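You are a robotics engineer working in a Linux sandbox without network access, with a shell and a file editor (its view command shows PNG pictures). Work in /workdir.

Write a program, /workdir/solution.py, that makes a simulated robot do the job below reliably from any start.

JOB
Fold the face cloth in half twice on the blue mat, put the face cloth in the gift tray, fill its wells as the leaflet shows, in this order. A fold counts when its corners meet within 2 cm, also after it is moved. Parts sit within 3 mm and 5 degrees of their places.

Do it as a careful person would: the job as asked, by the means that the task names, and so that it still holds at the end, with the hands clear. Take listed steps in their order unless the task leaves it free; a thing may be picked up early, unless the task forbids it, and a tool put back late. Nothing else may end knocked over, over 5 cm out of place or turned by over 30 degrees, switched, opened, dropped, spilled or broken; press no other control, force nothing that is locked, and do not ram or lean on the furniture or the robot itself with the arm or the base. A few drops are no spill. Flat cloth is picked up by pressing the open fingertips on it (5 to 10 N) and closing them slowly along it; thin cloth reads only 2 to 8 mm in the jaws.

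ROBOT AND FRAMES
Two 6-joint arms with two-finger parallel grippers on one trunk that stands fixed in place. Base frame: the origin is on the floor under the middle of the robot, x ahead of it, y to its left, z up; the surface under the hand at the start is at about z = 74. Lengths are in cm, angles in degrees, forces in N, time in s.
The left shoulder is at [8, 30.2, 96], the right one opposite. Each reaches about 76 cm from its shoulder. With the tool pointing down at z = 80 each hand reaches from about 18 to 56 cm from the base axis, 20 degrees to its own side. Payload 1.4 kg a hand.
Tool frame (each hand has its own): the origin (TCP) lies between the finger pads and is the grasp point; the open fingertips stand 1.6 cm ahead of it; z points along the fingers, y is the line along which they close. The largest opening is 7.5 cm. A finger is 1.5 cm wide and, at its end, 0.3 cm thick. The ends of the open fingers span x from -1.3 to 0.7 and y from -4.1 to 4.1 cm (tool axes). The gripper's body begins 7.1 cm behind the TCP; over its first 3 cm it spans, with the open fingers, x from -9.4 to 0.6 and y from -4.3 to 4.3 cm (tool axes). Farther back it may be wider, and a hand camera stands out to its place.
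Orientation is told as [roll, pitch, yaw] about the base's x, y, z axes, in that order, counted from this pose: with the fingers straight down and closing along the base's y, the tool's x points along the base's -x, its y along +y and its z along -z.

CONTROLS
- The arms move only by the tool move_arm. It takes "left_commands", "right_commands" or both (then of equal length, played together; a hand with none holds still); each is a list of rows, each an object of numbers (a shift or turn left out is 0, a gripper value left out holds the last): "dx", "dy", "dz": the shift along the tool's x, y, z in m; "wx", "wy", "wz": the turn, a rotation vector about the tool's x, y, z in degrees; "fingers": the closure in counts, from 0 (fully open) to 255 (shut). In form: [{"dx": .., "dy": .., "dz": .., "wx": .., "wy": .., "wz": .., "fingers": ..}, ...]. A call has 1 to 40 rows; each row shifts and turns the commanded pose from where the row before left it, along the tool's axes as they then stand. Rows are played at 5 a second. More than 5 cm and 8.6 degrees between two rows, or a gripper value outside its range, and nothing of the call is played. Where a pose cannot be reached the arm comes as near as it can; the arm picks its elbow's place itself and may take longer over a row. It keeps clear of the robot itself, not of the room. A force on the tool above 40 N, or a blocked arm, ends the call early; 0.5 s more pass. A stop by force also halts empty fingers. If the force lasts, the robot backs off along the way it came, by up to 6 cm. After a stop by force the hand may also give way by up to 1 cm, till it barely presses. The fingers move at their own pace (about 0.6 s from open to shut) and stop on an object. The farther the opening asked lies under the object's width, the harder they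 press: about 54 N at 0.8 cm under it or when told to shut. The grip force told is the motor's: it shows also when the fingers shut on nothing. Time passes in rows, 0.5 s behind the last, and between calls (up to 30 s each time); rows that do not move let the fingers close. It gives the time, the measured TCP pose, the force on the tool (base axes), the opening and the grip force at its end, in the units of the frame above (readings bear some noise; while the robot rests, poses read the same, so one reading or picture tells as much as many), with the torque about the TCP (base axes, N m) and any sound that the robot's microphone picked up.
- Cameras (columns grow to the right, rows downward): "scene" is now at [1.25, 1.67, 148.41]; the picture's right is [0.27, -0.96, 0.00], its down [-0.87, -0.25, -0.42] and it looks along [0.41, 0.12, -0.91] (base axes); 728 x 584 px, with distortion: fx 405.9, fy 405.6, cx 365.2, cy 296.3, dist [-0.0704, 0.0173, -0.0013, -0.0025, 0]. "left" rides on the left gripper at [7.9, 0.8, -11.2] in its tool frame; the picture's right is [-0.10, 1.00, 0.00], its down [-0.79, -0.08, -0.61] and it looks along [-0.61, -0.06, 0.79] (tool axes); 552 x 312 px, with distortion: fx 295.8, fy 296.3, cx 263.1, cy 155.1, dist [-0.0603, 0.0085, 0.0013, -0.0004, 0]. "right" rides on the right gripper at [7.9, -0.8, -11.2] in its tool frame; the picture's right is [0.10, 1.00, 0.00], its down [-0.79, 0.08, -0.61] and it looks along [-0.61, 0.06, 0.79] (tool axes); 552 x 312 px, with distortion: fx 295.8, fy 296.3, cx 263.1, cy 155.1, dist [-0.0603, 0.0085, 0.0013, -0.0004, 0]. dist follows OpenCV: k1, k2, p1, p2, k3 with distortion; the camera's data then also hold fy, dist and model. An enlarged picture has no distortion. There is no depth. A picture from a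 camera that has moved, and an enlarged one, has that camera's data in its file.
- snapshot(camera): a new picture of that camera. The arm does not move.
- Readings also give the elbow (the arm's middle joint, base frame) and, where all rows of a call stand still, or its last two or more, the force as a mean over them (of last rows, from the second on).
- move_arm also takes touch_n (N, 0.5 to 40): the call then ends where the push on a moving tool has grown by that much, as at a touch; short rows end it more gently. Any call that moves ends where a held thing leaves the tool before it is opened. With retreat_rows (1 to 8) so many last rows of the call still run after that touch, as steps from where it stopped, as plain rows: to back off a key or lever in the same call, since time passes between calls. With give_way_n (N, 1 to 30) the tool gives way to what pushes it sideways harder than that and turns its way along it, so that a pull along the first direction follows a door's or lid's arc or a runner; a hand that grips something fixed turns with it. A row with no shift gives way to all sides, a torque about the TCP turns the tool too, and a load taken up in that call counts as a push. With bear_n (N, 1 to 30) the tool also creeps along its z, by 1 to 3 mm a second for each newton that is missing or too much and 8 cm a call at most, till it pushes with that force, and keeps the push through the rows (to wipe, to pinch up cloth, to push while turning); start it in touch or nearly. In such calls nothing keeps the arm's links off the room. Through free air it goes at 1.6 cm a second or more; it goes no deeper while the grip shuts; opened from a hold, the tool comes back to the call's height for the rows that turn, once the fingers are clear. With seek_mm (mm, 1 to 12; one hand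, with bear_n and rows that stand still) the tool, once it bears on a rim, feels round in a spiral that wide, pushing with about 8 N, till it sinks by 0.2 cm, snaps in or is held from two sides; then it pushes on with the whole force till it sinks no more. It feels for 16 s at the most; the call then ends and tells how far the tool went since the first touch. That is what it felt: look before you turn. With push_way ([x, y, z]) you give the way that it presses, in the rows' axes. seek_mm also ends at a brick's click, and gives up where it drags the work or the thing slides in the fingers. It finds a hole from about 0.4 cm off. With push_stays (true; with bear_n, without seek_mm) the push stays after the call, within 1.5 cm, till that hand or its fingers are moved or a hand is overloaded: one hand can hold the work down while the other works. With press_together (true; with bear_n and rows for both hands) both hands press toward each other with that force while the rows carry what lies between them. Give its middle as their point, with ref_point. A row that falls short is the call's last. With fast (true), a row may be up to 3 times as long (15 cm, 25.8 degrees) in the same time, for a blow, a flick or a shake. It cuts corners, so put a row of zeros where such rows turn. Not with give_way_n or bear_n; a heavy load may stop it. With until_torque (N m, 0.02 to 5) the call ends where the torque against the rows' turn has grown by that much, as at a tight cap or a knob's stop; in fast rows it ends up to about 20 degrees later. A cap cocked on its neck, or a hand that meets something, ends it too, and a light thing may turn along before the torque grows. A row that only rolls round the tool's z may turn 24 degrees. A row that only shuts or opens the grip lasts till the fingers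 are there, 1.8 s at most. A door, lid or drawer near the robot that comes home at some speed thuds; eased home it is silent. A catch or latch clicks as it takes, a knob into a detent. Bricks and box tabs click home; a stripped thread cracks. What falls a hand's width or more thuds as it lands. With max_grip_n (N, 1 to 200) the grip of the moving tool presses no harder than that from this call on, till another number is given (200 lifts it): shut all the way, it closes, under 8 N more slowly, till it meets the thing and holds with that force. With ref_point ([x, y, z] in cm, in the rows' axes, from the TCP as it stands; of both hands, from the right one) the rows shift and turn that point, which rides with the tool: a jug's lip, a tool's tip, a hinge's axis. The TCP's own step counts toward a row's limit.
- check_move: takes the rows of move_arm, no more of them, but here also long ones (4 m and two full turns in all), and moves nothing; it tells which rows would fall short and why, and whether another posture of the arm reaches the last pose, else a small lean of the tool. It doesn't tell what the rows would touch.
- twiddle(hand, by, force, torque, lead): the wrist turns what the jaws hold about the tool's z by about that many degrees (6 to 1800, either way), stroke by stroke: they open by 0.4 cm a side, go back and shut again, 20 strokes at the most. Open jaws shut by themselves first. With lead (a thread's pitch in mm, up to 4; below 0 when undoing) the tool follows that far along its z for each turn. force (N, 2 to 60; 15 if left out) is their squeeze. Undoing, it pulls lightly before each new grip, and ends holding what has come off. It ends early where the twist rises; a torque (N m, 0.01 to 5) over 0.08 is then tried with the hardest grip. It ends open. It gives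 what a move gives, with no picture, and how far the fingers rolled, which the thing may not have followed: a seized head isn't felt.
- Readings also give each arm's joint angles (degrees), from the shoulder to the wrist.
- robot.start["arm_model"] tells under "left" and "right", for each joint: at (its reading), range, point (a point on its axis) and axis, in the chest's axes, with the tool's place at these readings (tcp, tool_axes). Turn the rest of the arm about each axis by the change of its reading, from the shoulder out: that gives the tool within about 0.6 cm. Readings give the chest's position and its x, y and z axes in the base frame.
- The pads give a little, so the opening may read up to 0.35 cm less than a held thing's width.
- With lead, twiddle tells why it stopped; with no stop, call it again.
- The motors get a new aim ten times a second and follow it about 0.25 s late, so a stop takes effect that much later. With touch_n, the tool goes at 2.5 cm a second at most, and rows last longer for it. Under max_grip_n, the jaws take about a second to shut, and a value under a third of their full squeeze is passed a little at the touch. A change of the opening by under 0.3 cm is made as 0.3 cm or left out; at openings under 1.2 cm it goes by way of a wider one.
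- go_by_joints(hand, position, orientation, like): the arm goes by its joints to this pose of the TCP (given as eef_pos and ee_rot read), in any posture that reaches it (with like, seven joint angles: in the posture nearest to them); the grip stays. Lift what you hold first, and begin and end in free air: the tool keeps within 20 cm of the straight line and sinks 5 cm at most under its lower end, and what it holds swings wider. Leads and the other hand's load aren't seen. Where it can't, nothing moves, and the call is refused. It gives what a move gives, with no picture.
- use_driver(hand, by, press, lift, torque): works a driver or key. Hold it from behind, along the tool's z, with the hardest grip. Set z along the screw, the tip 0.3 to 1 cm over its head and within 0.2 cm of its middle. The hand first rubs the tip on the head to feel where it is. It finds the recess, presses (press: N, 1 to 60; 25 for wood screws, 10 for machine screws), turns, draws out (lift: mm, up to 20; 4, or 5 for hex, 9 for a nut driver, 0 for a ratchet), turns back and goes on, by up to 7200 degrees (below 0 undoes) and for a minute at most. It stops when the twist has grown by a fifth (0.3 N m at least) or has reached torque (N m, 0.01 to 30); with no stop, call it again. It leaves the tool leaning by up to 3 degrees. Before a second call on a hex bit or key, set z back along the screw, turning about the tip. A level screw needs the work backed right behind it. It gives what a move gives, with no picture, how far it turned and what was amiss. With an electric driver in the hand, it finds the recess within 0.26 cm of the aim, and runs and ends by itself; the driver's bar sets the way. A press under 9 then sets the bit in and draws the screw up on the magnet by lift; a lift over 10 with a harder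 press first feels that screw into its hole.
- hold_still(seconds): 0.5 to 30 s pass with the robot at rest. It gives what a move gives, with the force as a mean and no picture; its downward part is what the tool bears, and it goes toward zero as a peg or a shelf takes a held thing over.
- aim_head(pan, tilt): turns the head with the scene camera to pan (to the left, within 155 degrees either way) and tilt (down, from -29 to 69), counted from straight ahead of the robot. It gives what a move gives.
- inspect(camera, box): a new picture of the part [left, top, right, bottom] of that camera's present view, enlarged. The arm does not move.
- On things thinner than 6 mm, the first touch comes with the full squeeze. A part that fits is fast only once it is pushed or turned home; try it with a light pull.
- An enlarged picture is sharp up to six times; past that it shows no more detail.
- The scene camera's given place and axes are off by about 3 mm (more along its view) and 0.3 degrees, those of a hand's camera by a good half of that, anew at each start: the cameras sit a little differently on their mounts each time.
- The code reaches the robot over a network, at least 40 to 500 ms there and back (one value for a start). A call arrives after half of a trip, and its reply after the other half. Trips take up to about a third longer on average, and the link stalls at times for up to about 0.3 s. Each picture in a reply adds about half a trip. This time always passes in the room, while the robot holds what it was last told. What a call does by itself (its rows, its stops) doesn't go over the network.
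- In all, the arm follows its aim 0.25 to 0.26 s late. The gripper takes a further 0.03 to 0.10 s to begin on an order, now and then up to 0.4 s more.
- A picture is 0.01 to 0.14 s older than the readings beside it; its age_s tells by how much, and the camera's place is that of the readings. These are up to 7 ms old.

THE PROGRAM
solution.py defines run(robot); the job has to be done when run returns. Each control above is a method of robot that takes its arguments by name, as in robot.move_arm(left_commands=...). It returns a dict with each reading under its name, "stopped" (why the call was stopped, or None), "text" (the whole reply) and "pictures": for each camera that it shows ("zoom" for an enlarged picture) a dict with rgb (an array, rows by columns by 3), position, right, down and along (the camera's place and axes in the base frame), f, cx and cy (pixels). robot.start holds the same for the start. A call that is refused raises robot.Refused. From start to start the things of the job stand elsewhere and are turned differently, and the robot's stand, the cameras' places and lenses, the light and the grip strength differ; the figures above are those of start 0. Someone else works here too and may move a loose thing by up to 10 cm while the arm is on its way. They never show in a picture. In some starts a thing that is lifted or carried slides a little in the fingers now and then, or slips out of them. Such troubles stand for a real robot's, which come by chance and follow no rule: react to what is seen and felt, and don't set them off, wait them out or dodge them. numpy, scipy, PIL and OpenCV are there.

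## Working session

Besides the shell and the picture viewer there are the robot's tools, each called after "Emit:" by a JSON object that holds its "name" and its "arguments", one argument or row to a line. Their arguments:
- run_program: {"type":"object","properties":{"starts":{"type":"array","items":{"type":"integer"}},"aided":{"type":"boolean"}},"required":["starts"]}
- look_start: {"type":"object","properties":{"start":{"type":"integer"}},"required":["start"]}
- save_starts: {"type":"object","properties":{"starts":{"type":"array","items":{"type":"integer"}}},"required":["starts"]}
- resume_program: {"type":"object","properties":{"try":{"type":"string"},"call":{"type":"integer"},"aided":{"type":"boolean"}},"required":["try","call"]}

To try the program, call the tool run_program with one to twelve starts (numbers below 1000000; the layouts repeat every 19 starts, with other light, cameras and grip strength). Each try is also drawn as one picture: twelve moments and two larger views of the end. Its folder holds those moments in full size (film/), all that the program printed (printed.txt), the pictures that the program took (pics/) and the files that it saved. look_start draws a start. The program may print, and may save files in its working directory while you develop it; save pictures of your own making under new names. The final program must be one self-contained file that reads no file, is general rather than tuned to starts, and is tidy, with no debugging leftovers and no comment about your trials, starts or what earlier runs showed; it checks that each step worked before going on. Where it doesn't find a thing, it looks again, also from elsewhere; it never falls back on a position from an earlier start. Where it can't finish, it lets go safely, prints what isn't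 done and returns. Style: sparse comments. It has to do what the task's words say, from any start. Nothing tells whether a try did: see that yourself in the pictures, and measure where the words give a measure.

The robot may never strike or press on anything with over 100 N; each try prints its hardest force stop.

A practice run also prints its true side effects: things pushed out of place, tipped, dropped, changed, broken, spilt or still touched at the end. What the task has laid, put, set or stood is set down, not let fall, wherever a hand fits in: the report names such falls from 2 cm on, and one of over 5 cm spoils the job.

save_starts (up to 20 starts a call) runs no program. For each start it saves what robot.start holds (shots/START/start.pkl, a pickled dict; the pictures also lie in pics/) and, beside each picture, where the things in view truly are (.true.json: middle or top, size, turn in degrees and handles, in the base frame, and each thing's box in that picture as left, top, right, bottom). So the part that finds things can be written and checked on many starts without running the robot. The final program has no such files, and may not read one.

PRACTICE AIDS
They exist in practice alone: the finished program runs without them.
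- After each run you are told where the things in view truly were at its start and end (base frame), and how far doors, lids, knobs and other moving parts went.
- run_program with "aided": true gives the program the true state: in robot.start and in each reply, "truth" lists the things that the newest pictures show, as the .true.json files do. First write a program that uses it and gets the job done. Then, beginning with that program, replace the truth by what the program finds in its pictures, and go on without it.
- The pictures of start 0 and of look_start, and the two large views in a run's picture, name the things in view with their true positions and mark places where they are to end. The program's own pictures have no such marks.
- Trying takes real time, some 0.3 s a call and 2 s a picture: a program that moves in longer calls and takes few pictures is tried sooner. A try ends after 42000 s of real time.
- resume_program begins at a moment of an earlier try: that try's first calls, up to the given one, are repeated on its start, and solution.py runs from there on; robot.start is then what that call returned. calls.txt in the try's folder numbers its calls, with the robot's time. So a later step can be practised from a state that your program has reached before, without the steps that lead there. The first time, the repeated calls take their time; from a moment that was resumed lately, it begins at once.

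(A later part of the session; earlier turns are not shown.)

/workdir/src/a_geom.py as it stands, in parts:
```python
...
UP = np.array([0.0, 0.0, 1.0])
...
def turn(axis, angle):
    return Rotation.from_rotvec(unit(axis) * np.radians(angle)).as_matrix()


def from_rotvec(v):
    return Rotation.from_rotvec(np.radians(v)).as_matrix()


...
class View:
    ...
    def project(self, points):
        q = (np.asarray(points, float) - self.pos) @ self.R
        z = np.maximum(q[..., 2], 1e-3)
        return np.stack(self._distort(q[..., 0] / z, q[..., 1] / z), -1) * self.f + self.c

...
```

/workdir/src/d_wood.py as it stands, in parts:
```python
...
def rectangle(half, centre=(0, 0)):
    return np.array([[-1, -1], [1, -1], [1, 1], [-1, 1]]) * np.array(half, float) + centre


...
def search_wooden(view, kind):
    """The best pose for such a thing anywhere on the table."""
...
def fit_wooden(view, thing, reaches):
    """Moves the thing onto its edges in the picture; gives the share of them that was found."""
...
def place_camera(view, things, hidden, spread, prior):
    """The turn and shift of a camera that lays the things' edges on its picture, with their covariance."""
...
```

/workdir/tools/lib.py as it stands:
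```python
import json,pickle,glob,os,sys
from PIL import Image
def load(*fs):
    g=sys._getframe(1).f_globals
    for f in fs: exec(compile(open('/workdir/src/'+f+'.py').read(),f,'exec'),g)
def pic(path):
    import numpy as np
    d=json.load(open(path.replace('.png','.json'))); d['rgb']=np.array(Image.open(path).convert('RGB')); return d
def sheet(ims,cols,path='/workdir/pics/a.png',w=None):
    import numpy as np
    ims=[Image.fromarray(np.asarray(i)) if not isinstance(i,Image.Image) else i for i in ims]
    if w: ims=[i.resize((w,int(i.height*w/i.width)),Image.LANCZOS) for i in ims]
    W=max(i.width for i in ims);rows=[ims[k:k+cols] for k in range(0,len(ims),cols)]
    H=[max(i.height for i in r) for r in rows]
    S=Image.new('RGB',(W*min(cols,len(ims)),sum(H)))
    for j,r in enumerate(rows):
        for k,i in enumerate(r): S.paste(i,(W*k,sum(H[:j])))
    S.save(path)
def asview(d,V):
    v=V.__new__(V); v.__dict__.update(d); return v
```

View /workdir/pics/a.png

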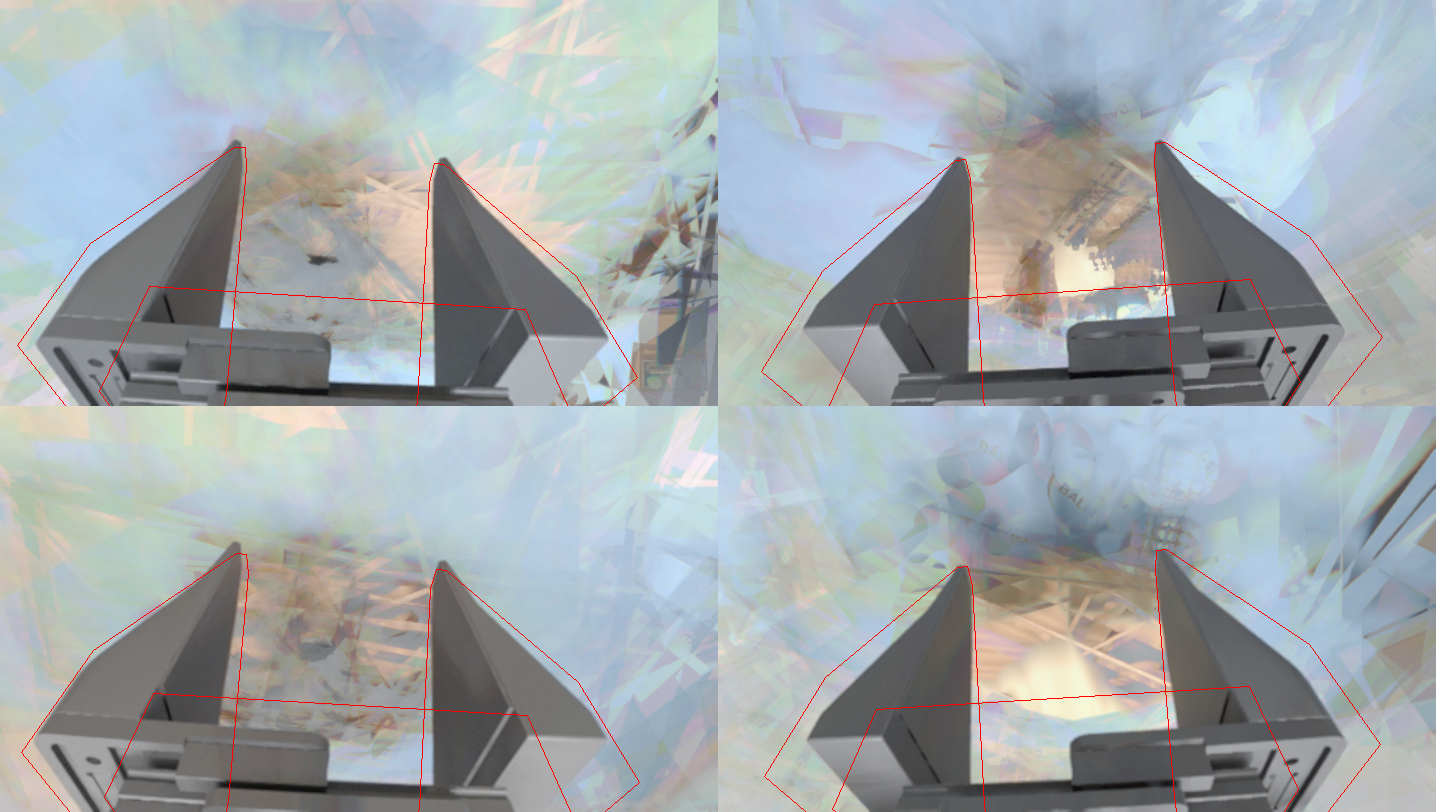

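```bash
cd /workdir && cat >> src/d_wood.py <<'E'


def finger_solids(opening):
    """The two fingers and the gripper's body in tool axes, each as the corners of a convex solid."""
    levels = (((-0.6, 0.35), 0.35, 1.65), ((-2.6, 0.5), 0.8, -1.2), ((-7.0, 0.7), 2.6, -4.3), ((-9.0, 0.7), 2.6, -7.2))
    fingers = [np.array([[x, s * (opening / 2 + y), z] for xs, thick, z in levels for x in xs for y in (0, thick)])
               for s in (-1, 1)]
    return fingers + [np.array([[x, y, z] for x in (-9.4, 0.8) for y in (-4.4, 4.4) for z in (-6.3, -8.0)])]


def cover(view, solids, grow=0):
    """A mask of what these convex solids hide in the picture."""
    mask = np.zeros((view.h, view.w), np.uint8)
    for solid in solids:
        px = np.clip(view.project(solid), -2000, 3000)
        cv2.fillConvexPoly(mask, cv2.convexHull(np.round(px * 8).astype(np.int32)), 1, shift=3)
    return cv2.dilate(mask, np.ones((2 * grow + 1,) * 2, np.uint8)) if grow else mask
E
cat > tools/t6.py <<'E'
import sys,time; sys.path.insert(0,'tools')
from lib import *
load('a_geom','d_wood'); np.set_printoptions(precision=1,suppress=True,linewidth=200)
ALL={}
for n in (21,29,45,27,31,37):
    d=pickle.load(open(f'data/cal{n}.pkl','rb')); v=asview(d['scene'],View);W=[]
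    for kind,z in((Tray,'tray'),(Board,'board')):
        w=search_wooden(v,kind);fit_wooden(asview(d[z],View),w,(8,5,3));W.append(w)
    ALL[n]=[];t0=time.time()
    for h,name,v,p,R,q,ap,aR,F in d['looks']:
        v=asview(v,View);hid=cover(v,[s@R.T+p for s in finger_solids(7.5)],5)
        r=place_camera(v,W,hid,7.5,np.array([6,6,6,2,2,2.]))
        if r is None: print(n,h,'none');continue
        x,C,k,share=r;E=from_rotvec(x[:3]);dp=E@(p-v.pos)+v.pos+x[3:]-p
        ALL[n].append((h,name,p,R,np.array(q),x,C,k,share,v.pos,dp))
        if n in (21,): print(h[0],name[0],np.array(q)[[0,1,3,4,5,6]].round(0),k,'%.2f'%share,'rot',x[:3],'tool',R.T@x[:3],'dp',dp*10,'tool',R.T@dp*10,'sd',np.sqrt(np.diag(C))[:3].max().round(2))
    print(n,time.time()-t0)
pickle.dump(ALL,open('data/calfit.pkl','wb'))
E
python3 tools/t6.py
```

```text
r t [53. 35. 85. 54. 84. 81.] 144 0.93 rot [-3.4 -1.3 -0.6] tool [ 2.3 -2.8  0.4] dp [ 9.7 -0.7 -8.3] tool [-9.6  3.   8. ] sd 0.38
r t [55. 42. 70. 68. 86. 81.] 163 0.93 rot [-3.6 -1.4 -0.7] tool [ 2.6 -2.9  0.9] dp [11.5  1.2 -8.7] tool [-10.4   6.1   8. ] sd 0.36
r t [45. 50. 69. 66. 84. 44.] 93 0.99 rot [-3.  -1.4 -0.2] tool [ 2.9 -1.3  0.7] dp [ 8.9 -0.7 -4.9] tool [-9.5 -0.8  3.5] sd 0.61
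r t [50. 37. 83. 62. 87. 44.] 124 0.98 rot [-3.1 -1.5 -0.2] tool [ 3.2 -1.1  0.4] dp [ 7.7  0.1 -4.7] tool [-8.  -0.8  4.1] sd 0.32
r t [44. 40. 80. 69. 89.  4.] 119 0.98 rot [-2.7 -0.7  0.1] tool [2.6 1.2 0.2] dp [ 8.8  2.2 -3.7] tool [-8.6 -4.   2.5] sd 0.49
r t [ 37.  14. 123.  32.  87. -18.] 164 0.93 rot [-2.9 -0.3 -0.5] tool [2.  2.2 0.1] dp [ 6.5 -0.6 -1.6] tool [-2.9 -5.7  2.2] sd 0.23
r t [ 42.  30.  95.  56.  93. -17.] 143 0.93 rot [-2.6 -0.7 -0.1] tool [1.9 1.9 0.1] dp [ 7.   0.8 -2.3] tool [-4.4 -5.5  2.4] sd 0.3
r t [ 29.  28.  96.  60.  77. -30.] 149 0.90 rot [-3.  -0.2  0. ] tool [1.8 2.3 0.5] dp [ 6.5  1.2 -2.7] tool [-4.4 -5.4  1.7] sd 0.23
r t [ 26.   8. 134.  19.  83. -52.] 155 0.89 rot [-2.7  0.3 -0.4] tool [ 0.3  2.7 -0.1] dp [ 4.8  1.2 -2.1] tool [-1.3 -4.   3.4] sd 0.2
r t [ 35.  24. 100.  52.  94. -50.] 134 0.86 rot [-2.9 -0.7 -0.3] tool [0.9 2.8 0.1] dp [ 3.6  1.2 -1.2] tool [-1.5 -3.4  1.5] sd 0.36
r t [ 27.  27.  94.  56.  87. -63.] 133 0.89 rot [-3.1 -0.2 -0.4] tool [0.3 3.1 0.3] dp [ 3.3  1.1 -0.3] tool [-1.1 -3.3  0.4] sd 0.41
r t [ 26.  39.  77.  64.  87. -84.] 114 0.78 rot [-3.6 -0.6 -0.2] tool [-0.7  3.6  0.3] dp [1.5 3.3 1.5] tool [-2.7 -2.5 -1.3] sd 0.44
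r t [ 32.  45.  61.  75.  97. -87.] 105 0.71 rot [-3.6 -1.8 -0.6] tool [-0.2  4.   0.5] dp [-0.4  3.8  1.4] tool [-3.3 -1.6 -1.8] sd 0.81
l t [ 24.  41.  72.  66.  90. -99.] 171 0.92 rot [-1.2 -0.8  1. ] tool [-1.4 -0.6 -1. ] dp [-1.4  3.4  3.3] tool [ 2.1 -3.  -3.3] sd 0.43
l t [ 28.  43.  80.  64.  86. -65.] 151 0.85 rot [-1.4 -0.2  1.5] tool [-0.3 -1.6 -1.3] dp [2.1 5.9 1.8] tool [ 6.   1.6 -2.1] sd 0.25
l t [ 26.  16. 117.  42.  85. -44.] 177 0.93 rot [-1.1  0.1  0.6] tool [ 0.4 -1.  -0.6] dp [-0.6  3.3  3.5] tool [ 2.8  0.5 -3.9] sd 0.25
l t [ 37.  19. 104.  61.  90. -10.] 162 0.95 rot [-2.1  0.8  1. ] tool [ 2.1 -1.  -0.9] dp [1.2 4.  0.1] tool [2.  3.6 0. ] sd 0.24
l t [ 45.  14. 122.  37. 100.  -2.] 147 0.97 rot [-1.7  1.4  0.5] tool [ 2.1 -0.2 -0.7] dp [-1.   4.5  1.1] tool [ 3.8  2.6 -1.1] sd 0.19
l t [ 38.  16. 109.  56.  90.  -2.] 171 0.97 rot [-1.9  0.9  0.8] tool [ 2.  -0.6 -0.7] dp [0.7 3.7 1. ] tool [ 1.9  3.2 -1. ] sd 0.23
21 left none
21 left none
21 left none
21 left none
21 left none
21 left none
21 left none
21 3.502251625061035
29 left none
29 left none
29 left none
29 left none
29 3.3196725845336914
45 left none
45 left none
45 left none
45 left none
45 left none
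45 left none
45 left none
45 2.191699743270874
27 left none
27 left none
27 left none
27 left none
27 left none
27 left none
27 2.1680171489715576
31 left none
31 left none
31 left none
31 left none
31 2.2448999881744385
37 left none
37 left none
37 left none
37 left none
37 left none
37 left none
37 left none
37 2.4613218307495117
```

```bash
cd /workdir && cat > tools/t7.py <<'E'
import sys,time; sys.path.insert(0,'tools')
from lib import *
load('a_geom'); np.set_printoptions(precision=1,suppress=True,linewidth=200)
ALL=pickle.load(open('data/calfit.pkl','rb'));M=pickle.load(open('data/cal21.pkl','rb'))['model']
J=[0,1,3,4,5,6]
def screws(h,q):
    m=M[h];pts=np.array(m['point'])+[0,0,96];ax=np.array(m['axis']);Rt=np.eye(3);t=np.zeros(3);out=[]
    for j in J:
        a=Rt@ax[j];c=Rt@pts[j]+t;out.append((a,c));Q=turn(a,q[j]-m['at'][j]);Rt=Q@Rt;t=Q@(t-c)+c
    return out,Rt@(np.array(m['tcp'])+[0,0,96])+t
def basis(h,q,p,R,cam,kind):
    S,tcp=screws(h,q);B=[];sd=[]
    tw=[np.r_[a,np.cross(a,cam-c)*np.pi/180] for a,c in S]
    B+=tw;sd+=[2]*6
    for e in np.eye(3): B.append(np.r_[0,0,0,e]);sd.append(.5)
    if 'mount' in kind:
        for e in R.T: B.append(np.r_[0,0,0,e]);sd.append(.2)
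        for e in R.T: B.append(np.r_[e,0,0,0]);sd.append(.2)
    if 'tool' in kind:
        for e in R.T: B.append(np.r_[e,np.cross(e,cam-p)*np.pi/180]);sd.append(2)
    if 'tilt' in kind:
        for e in np.eye(3): B.append(np.r_[e,np.cross(e,cam-[40,0,74])*np.pi/180]);sd.append(.3)
    if 'sag' in kind:
        for j in (1,2,3,4):
            a,c=S[j];com=S[5][1]*.7+.3*p if j<3 else S[5][1]*.3+.7*p
            B.append(tw[j]*(np.cross(com-c,-UP)@a)/(30 if j<3 else 8));sd.append(1)
    return np.array(B).T,np.array(sd)
for kind in ('','mount','mount tilt','mount tilt sag','mount tilt sag tool'):
    print('==',kind)
    for n,L in ALL.items():
        for h in ('right',):
            D=[l for l in L if l[0]==h and l[8]>.6 and l[7]>60];A=[];y=[];Bs=[]
            for _,_,p,R,q,x,C,k,sh,cam,dp in D:
                B,sd=basis(h,q,p,R,cam,kind);W=np.linalg.cholesky(np.linalg.inv(C*1.0+np.diag([.1]*3+[.03]*3)**2)).T
                A.append(W@B);y.append(W@x);Bs.append(B)
            th=np.linalg.lstsq(np.vstack(A+[np.diag(1/sd)]),np.r_[np.concatenate(y),0*sd],rcond=None)[0]
            e=np.array([l[5]-B@th for l,B in zip(D,Bs)]);et=np.array([r[3:]+np.cross(r[:3],l[2]-l[9])*np.pi/180 for r,l in zip(e,D)])
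            print(n,h[0],len(D),'rms rot',e[:,:3].std(0).round(2)*10,'tcp mm',10*np.sqrt((et**2).mean(0)),'off',th[:6],'base',th[6:9]*10,th[9:] if 'tool' in kind else th[18:])
E
python3 tools/t7.py
```

```text
== 
21 r 13 rms rot [3.7 4.2 2.6] tcp mm [2.6 1.2 1.8] off [ 0.4 -0.   1.2  0.2  2.6  0.5] base [9.4 9.  0.8] []
29 r 13 rms rot [2.7 2.  2.1] tcp mm [1.5 1.2 1.5] off [-0.6  0.6  1.3 -1.8 -0.4 -2.4] base [-4.7  5.5  7.5] []
45 r 13 rms rot [2.1 2.6 2. ] tcp mm [2.1 1.7 1.4] off [ 0.4 -0.7  0.7 -2.1 -0.9  2.2] base [ 2.7 -3.6 -1.9] []
27 r 13 rms rot [3.2 2.5 1.4] tcp mm [1.9 1.6 2.1] off [-0.1 -0.6  1.1  0.8  0.4 -3.6] base [ 6.5  3.6 -0.3] []
31 r 13 rms rot [5.2 4.3 2.9] tcp mm [2.9 1.8 2. ] off [ 1.   0.2  1.7  0.5 -1.7 -0.9] base [14.8 -6.4  6.1] []
37 r 13 rms rot [5.3 2.6 2.5] tcp mm [2.  0.8 1.6] off [-0.5 -0.5  0.9 -3.5  1.4 -5.7] base [-12.1  11.8   1.6] []
== mount
21 r 13 rms rot [3.6 4.2 2.7] tcp mm [1.5 1.1 1.5] off [0.5 0.4 0.5 0.4 2.7 0.7] base [ 6.5  5.4 -1. ] []
29 r 13 rms rot [2.2 2.  2. ] tcp mm [1.4 0.8 1.7] off [-0.5  0.7  1.  -1.5 -0.4 -2.3] base [-3.   5.4  5.8] []
45 r 13 rms rot [2.2 2.5 1.9] tcp mm [1.  0.7 0.6] off [ 0.1  0.1 -0.2 -1.9 -0.9  1.8] base [-3.2 -3.3 -2.6] []
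27 r 13 rms rot [2.9 2.3 1.5] tcp mm [0.9 0.7 1.2] off [ 0.7  0.4 -0.3  1.1  0.5 -2.7] base [ 1.2 -1.7 -2.4] []
31 r 13 rms rot [4.5 3.9 3. ] tcp mm [2.8 1.4 1.9] off [-1.   0.5  1.4  0.5 -2.  -2.8] base [4.  6.3 2.4] []
37 r 13 rms rot [3.9 2.6 2.4] tcp mm [1.2 1.  1.1] off [ 0.7 -0.1  0.3 -3.3  1.4 -4.4] base [-11.6   2.   -0. ] []
== mount tilt
21 r 13 rms rot [3.5 4.1 2.4] tcp mm [1.4 1.  1. ] off [ 0.4 -0.   0.7  0.4  2.3  0.7] base [ 7.7  4.1 -3. ] []
29 r 13 rms rot [2.3 1.9 1.6] tcp mm [1.3 0.8 1.1] off [-0.2  0.5  1.  -1.4 -0.8 -1.9] base [-1.1  0.3  2.7] []
45 r 13 rms rot [2.1 2.4 1.9] tcp mm [1.  0.7 0.5] off [ 0.1  0.1 -0.3 -1.8 -1.   1.8] base [-2.6 -3.5 -3.1] []
27 r 13 rms rot [2.9 2.2 1.4] tcp mm [0.9 0.7 1.1] off [ 0.6  0.2 -0.2  1.   0.5 -2.8] base [ 0.4 -1.8 -3.8] []
31 r 13 rms rot [4.4 3.8 2.9] tcp mm [2.7 1.5 1.5] off [-0.8  0.1  1.4  0.5 -2.4 -2.5] base [ 5.   1.9 -1.1] []
37 r 13 rms rot [3.8 2.5 2.3] tcp mm [1.2 0.9 1.1] off [ 0.8 -0.1  0.3 -3.2  1.2 -4.4] base [-10.1   0.5  -1. ] []
== mount tilt sag
21 r 13 rms rot [3.6 4.  2.4] tcp mm [1.4 1.  1. ] off [0.4 0.4 0.2 0.4 2.3 0.7] base [ 7.   3.7 -1.1] [-0.2  0.4  0.1  0.1]
29 r 13 rms rot [2.2 1.4 1.6] tcp mm [1.3 0.7 1.1] off [-0.2  0.5  1.1 -1.2 -0.9 -1.9] base [-1.6 -0.2  4.2] [ 0.  -0.5  0.3  0.4]
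45 r 13 rms rot [1.9 2.8 1.9] tcp mm [1.  0.7 0.7] off [ 0.1 -0.3 -0.4 -1.8 -1.1  1.8] base [-1.4 -3.2 -1. ] [0.3 0.5 0.2 0.4]
27 r 13 rms rot [3.  1.7 1.5] tcp mm [0.8 0.7 1.2] off [ 0.5  0.5 -0.7  1.1  0.5 -2.9] base [ 0.6 -1.   0.3] [-0.1  0.4  0.3  0.4]
31 r 13 rms rot [4.8 4.  2.9] tcp mm [2.6 1.5 1.6] off [-0.7 -0.5  1.1  0.5 -2.4 -2.4] base [ 6.4  2.3 -0.3] [ 0.2  0.7 -0.   0.4]
37 r 13 rms rot [3.4 2.7 2.3] tcp mm [1.2 0.9 1. ] off [ 0.7 -1.   0.4 -3.   1.1 -4.5] base [-8.5  1.2  0.3] [0.6 0.  0.3 0.6]
== mount tilt sag tool
21 r 13 rms rot [3.7 3.9 2.4] tcp mm [1.4 1.  1. ] off [0.4 0.4 0.2 0.4 2.3 0.5] base [ 7.1  3.7 -1. ] [-0.3  0.1 -0.  -0.  -0.1 -0.   0.   0.1  0.2 -0.5 -0.2  0.1 -0.2  0.4  0.1  0.2]
29 r 13 rms rot [2.2 1.5 1.6] tcp mm [1.3 0.7 1.1] off [-0.2  0.6  1.1 -1.3 -0.9 -0.9] base [-1.9 -0.3  4.1] [ 0.1  0.   0.  -0.   0.  -0.  -0.1 -0.2 -1.  -0.7 -0.2 -0.  -0.  -0.5  0.3  0.4]
45 r 13 rms rot [2.  2.7 1.9] tcp mm [1.  0.7 0.7] off [ 0.1 -0.4 -0.4 -1.7 -1.1  0.9] base [-1.1 -3.3 -0.9] [-0.2  0.   0.  -0.  -0.   0.  -0.   0.3  0.9 -0.1 -0.3  0.1  0.4  0.3  0.3  0.5]
27 r 13 rms rot [3.  1.6 1.5] tcp mm [0.8 0.7 1.2] off [ 0.5  0.5 -0.7  1.2  0.5 -1.3] base [ 0.9 -1.   0.4] [-0.2  0.   0.  -0.  -0.  -0.   0.   0.3 -1.6 -0.  -0.1  0.  -0.   0.3  0.3  0.5]
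31 r 13 rms rot [4.8 4.  2.9] tcp mm [2.6 1.5 1.6] off [-0.7 -0.5  1.1  0.5 -2.4 -2.6] base [ 6.5  2.4 -0.2] [-0.  -0.3 -0.4  0.  -0.1  0.   0.1  0.1  0.2 -0.7 -0.1  0.1  0.3  0.7 -0.   0.4]
37 r 13 rms rot [3.4 2.6 2.3] tcp mm [1.2 0.9 1. ] off [ 0.7 -0.9  0.4 -3.   1.1 -2. ] base [-8.4  1.1  0.7] [-0.1  0.1  0.  -0.  -0.  -0.   0.1  0.1 -2.6 -0.2 -0.3 -0.2  0.6  0.   0.3  0.6]
```

```bash
cd /workdir
cat > /tmp/v.py <<'E'
import sys; sys.path.insert(0,'tools')
from lib import *
load('a_geom')
ims=[]
for n in (0,13,14,8):
    d=pickle.load(open(f'data/survey{n}.pkl','rb'))
    for k in ('balm tin','bath fizzer','bath oil bottle','lilac soap','nail brush'):
        im=d[k]['rgb'];h,w=im.shape[:2];r=int(min(h,w)*.34);ims.append(im[h//2-r:h//2+r,w//2-r:w//2+r])
    print(im.shape,d[k]['f'])
sheet(ims,5,w=290)
E
python3 /tmp/v.py
```

```text
(581, 728, 3) [3832. 3832.]
(581, 728, 3) [3603.8 3603.8]
(581, 728, 3) [3049.1 3049.1]
(581, 728, 3) [2804.6 2804.6]
```

View /workdir/pics/a.png

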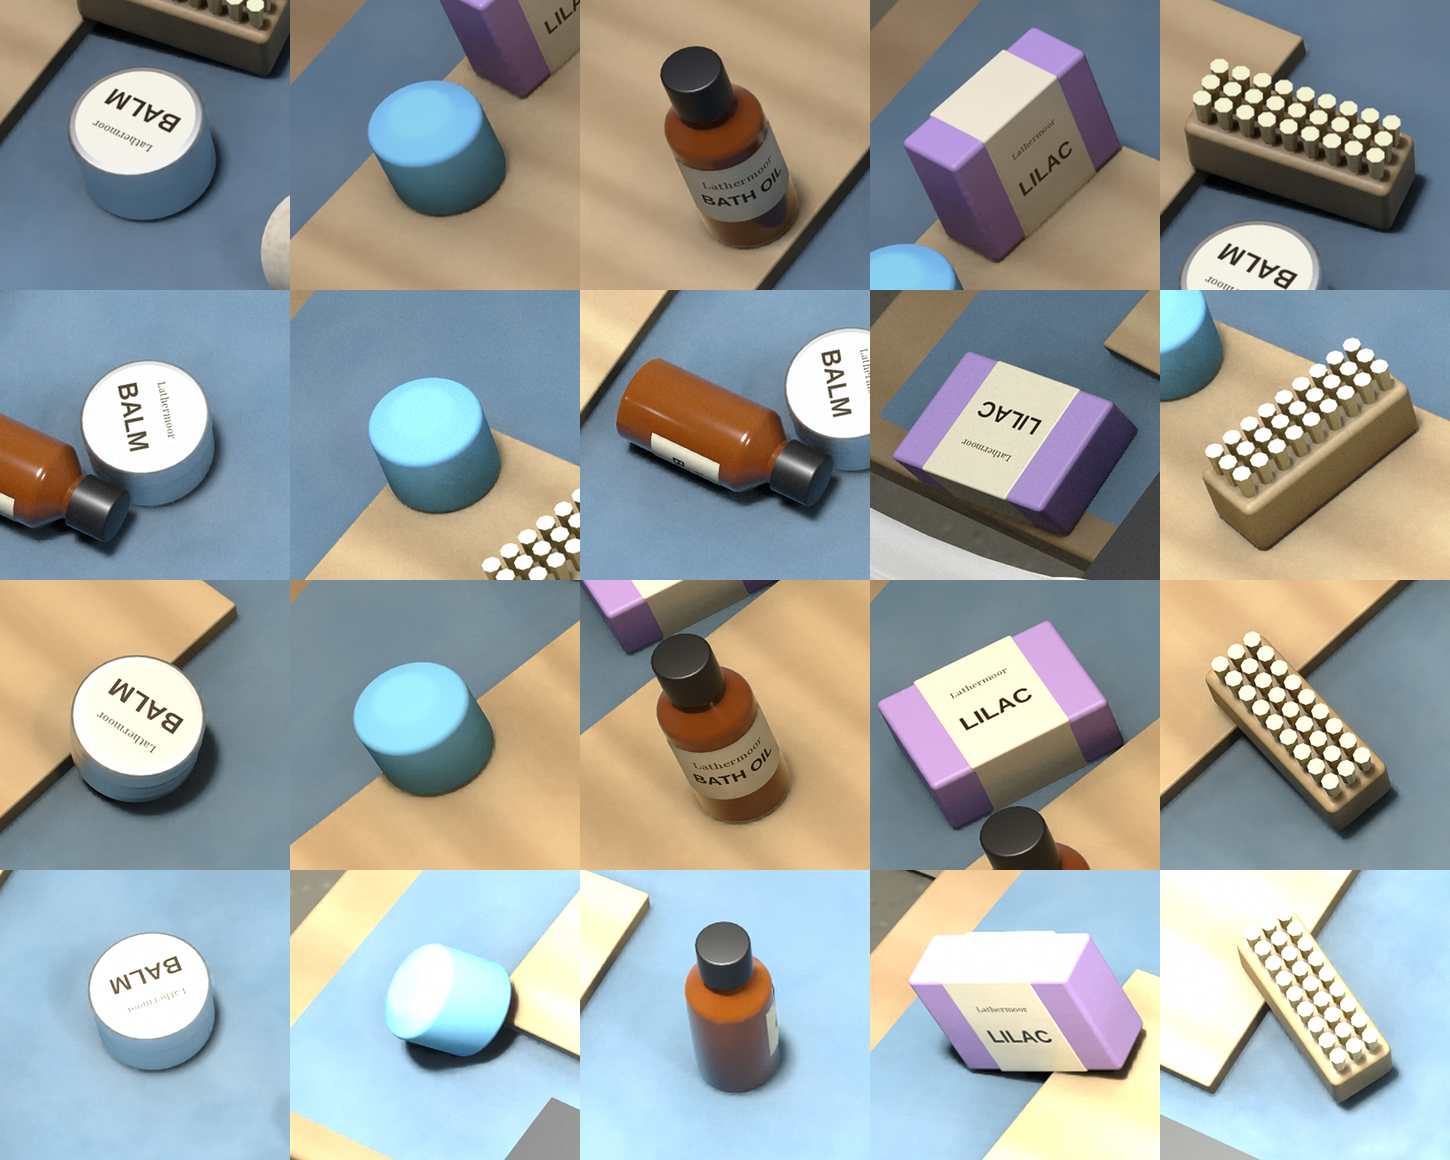

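```bash
cd /workdir
cat > src/e_colour.py <<'E'


# Colours as log ratios to the mat's, with the range of their shading and the tolerance of their hue.
PALETTE = {
    'mat': ((0.0, 0.0, 0.0), (-0.7, 0.15), 0.06),
    'cream': ((0.74, 0.5, 0.24), (-0.75, 0.1), 0.06),
    'white': ((0.85, 0.66, 0.47), (-0.2, 0.3), 0.05),
    'wood': ((0.66, 0.3, -0.1), (-0.3, 0.15), 0.07),
    'brown': ((0.3, -0.12, -0.6), (-0.8, 0.2), 0.08),
    'amber': ((0.3, -0.7, -1.7), (-0.6, 0.3), 0.25),
    'cyan': ((0.2, 0.5, 0.5), (-0.9, 0.25), 0.09),
    'purple': ((0.55, 0.1, 0.35), (-1.0, 0.2), 0.1),
    'black': ((-0.5, -0.66, -0.8), (-1.0, 0.3), 0.1),
}
COLOURS = list(PALETTE)


def mat_colour(view, area):
    """The colour of the bluest large part of that area of the picture."""
    px = cv2.blur(view.rgb, (5, 5))[area > 0].astype(float)
    blue = np.log((px[:, 2] + 10) / (px[:, 0] + 10))
    lo, hi = np.percentile(blue, (70, 92))
    return np.median(px[(blue >= lo) & (blue <= hi)], 0)


def exposed_like(view, mat):
    """The mat's colour at this picture's exposure."""
    px = cv2.blur(view.rgb, (5, 5))[::3, ::3].reshape(-1, 3).astype(float) + 1
    gain = px[:, 0] / mat[0]
    off = np.abs(np.log(px / np.minimum(gain[:, None] * mat + 1, 256))).max(1)
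    same = (off < 0.07) & (px[:, 0] < 240) & (px[:, 0] > 30)
    return mat * np.percentile(gain[same], 60) if same.mean() > 0.02 else mat * 125 / mat[0]


def colour_shares(view, mat):
    """For each pixel, how likely each colour of the palette is."""
    levels = np.log(np.arange(48) * 255 / 47 + 8).astype(np.float32)
    table = np.stack(np.meshgrid(levels, levels, levels, indexing='ij'), -1).reshape(-1, 3)
    mat, likely = exposed_like(view, mat), []
    for ratio, (dark, light), tolerance in PALETTE.values():
        cost = np.inf
        for shade in np.linspace(dark, light, 7):
            d = table - np.log(np.minimum(mat * np.exp(np.add(ratio, shade)), 255) + 8).astype(np.float32)
            level = d.mean(1)
            cost = np.minimum(cost, (((d - level[:, None]) ** 2).sum(1)) / tolerance ** 2 + (level / 0.15) ** 2)
        likely.append((1 + cost / 4) ** -3)
    likely = np.stack(likely, -1)
    likely /= 0.5 * (likely.max(1) + likely.sum(1))[:, None] + 0.004
    index = np.round(cv2.GaussianBlur(view.rgb, (0, 0), 0.8) * (47 / 255)).astype(int) @ [48 * 48, 48, 1]
    return dict(zip(COLOURS, np.moveaxis(likely[index], -1, 0).copy()))
E
cat > tools/t8.py <<'E'
import sys,time; sys.path.insert(0,'tools')
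from lib import *
load('a_geom','d_wood','e_colour'); np.set_printoptions(precision=2,suppress=True,linewidth=200)
PAL=np.array([[0,0,120],[255,230,120],[255,255,255],[200,140,60],[100,60,0],[255,60,0],[0,255,255],[200,0,255],[60,60,60]])
ims=[]
for n in eval(sys.argv[1]):
    d=pickle.load(open(f'data/survey{n}.pkl','rb')); v=asview(d['scene'],View)
    mat=mat_colour(v,cover(v,[np.c_[rectangle((18,35),(42,20)),np.full(4,74)]]))
    for k in sys.argv[2].split(','):
        z=asview(d[k],View);t=time.time();S=colour_shares(z,mat);A=np.stack(list(S.values()),-1)
        ims.append(np.clip(A@PAL,0,255).astype('u1'));print(n,mat,exposed_like(z,mat),'%.1f'%(time.time()-t),end=' | ')
sheet(ims,4,w=364)
E
python3 tools/t8.py "(0,8,15,18,7,13,1,3,10,14,16,5)" goods
```

```text
0 [114. 139. 165.] [112.   136.56 162.11] 0.5 | 8 [178. 217. 245.] [158.   192.62 217.47] 0.4 | 15 [155. 185. 206.] [134.   159.94 178.09] 0.5 | 18 [117. 155. 193.] [112.   148.38 184.75] 0.5 | 7 [152. 169. 184.] [137.   152.32 165.84] 0.5 | 13 [126. 157. 182.] [118.   147.03 170.44] 0.5 | 1 [123. 145. 156.] [129.   152.07 163.61] 0.4 | 3 [100. 121. 138.] [101.   122.21 139.38] 0.4 | 10 [119. 143. 167.] [122.   146.61 171.21] 0.4 | 14 [120. 140. 150.] [125.   145.83 156.25] 0.4 | 16 [120. 149. 181.] [109.   135.34 164.41] 0.4 | 5 [119. 152. 184.] [113.   144.34 174.72] 0.4 | 
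```

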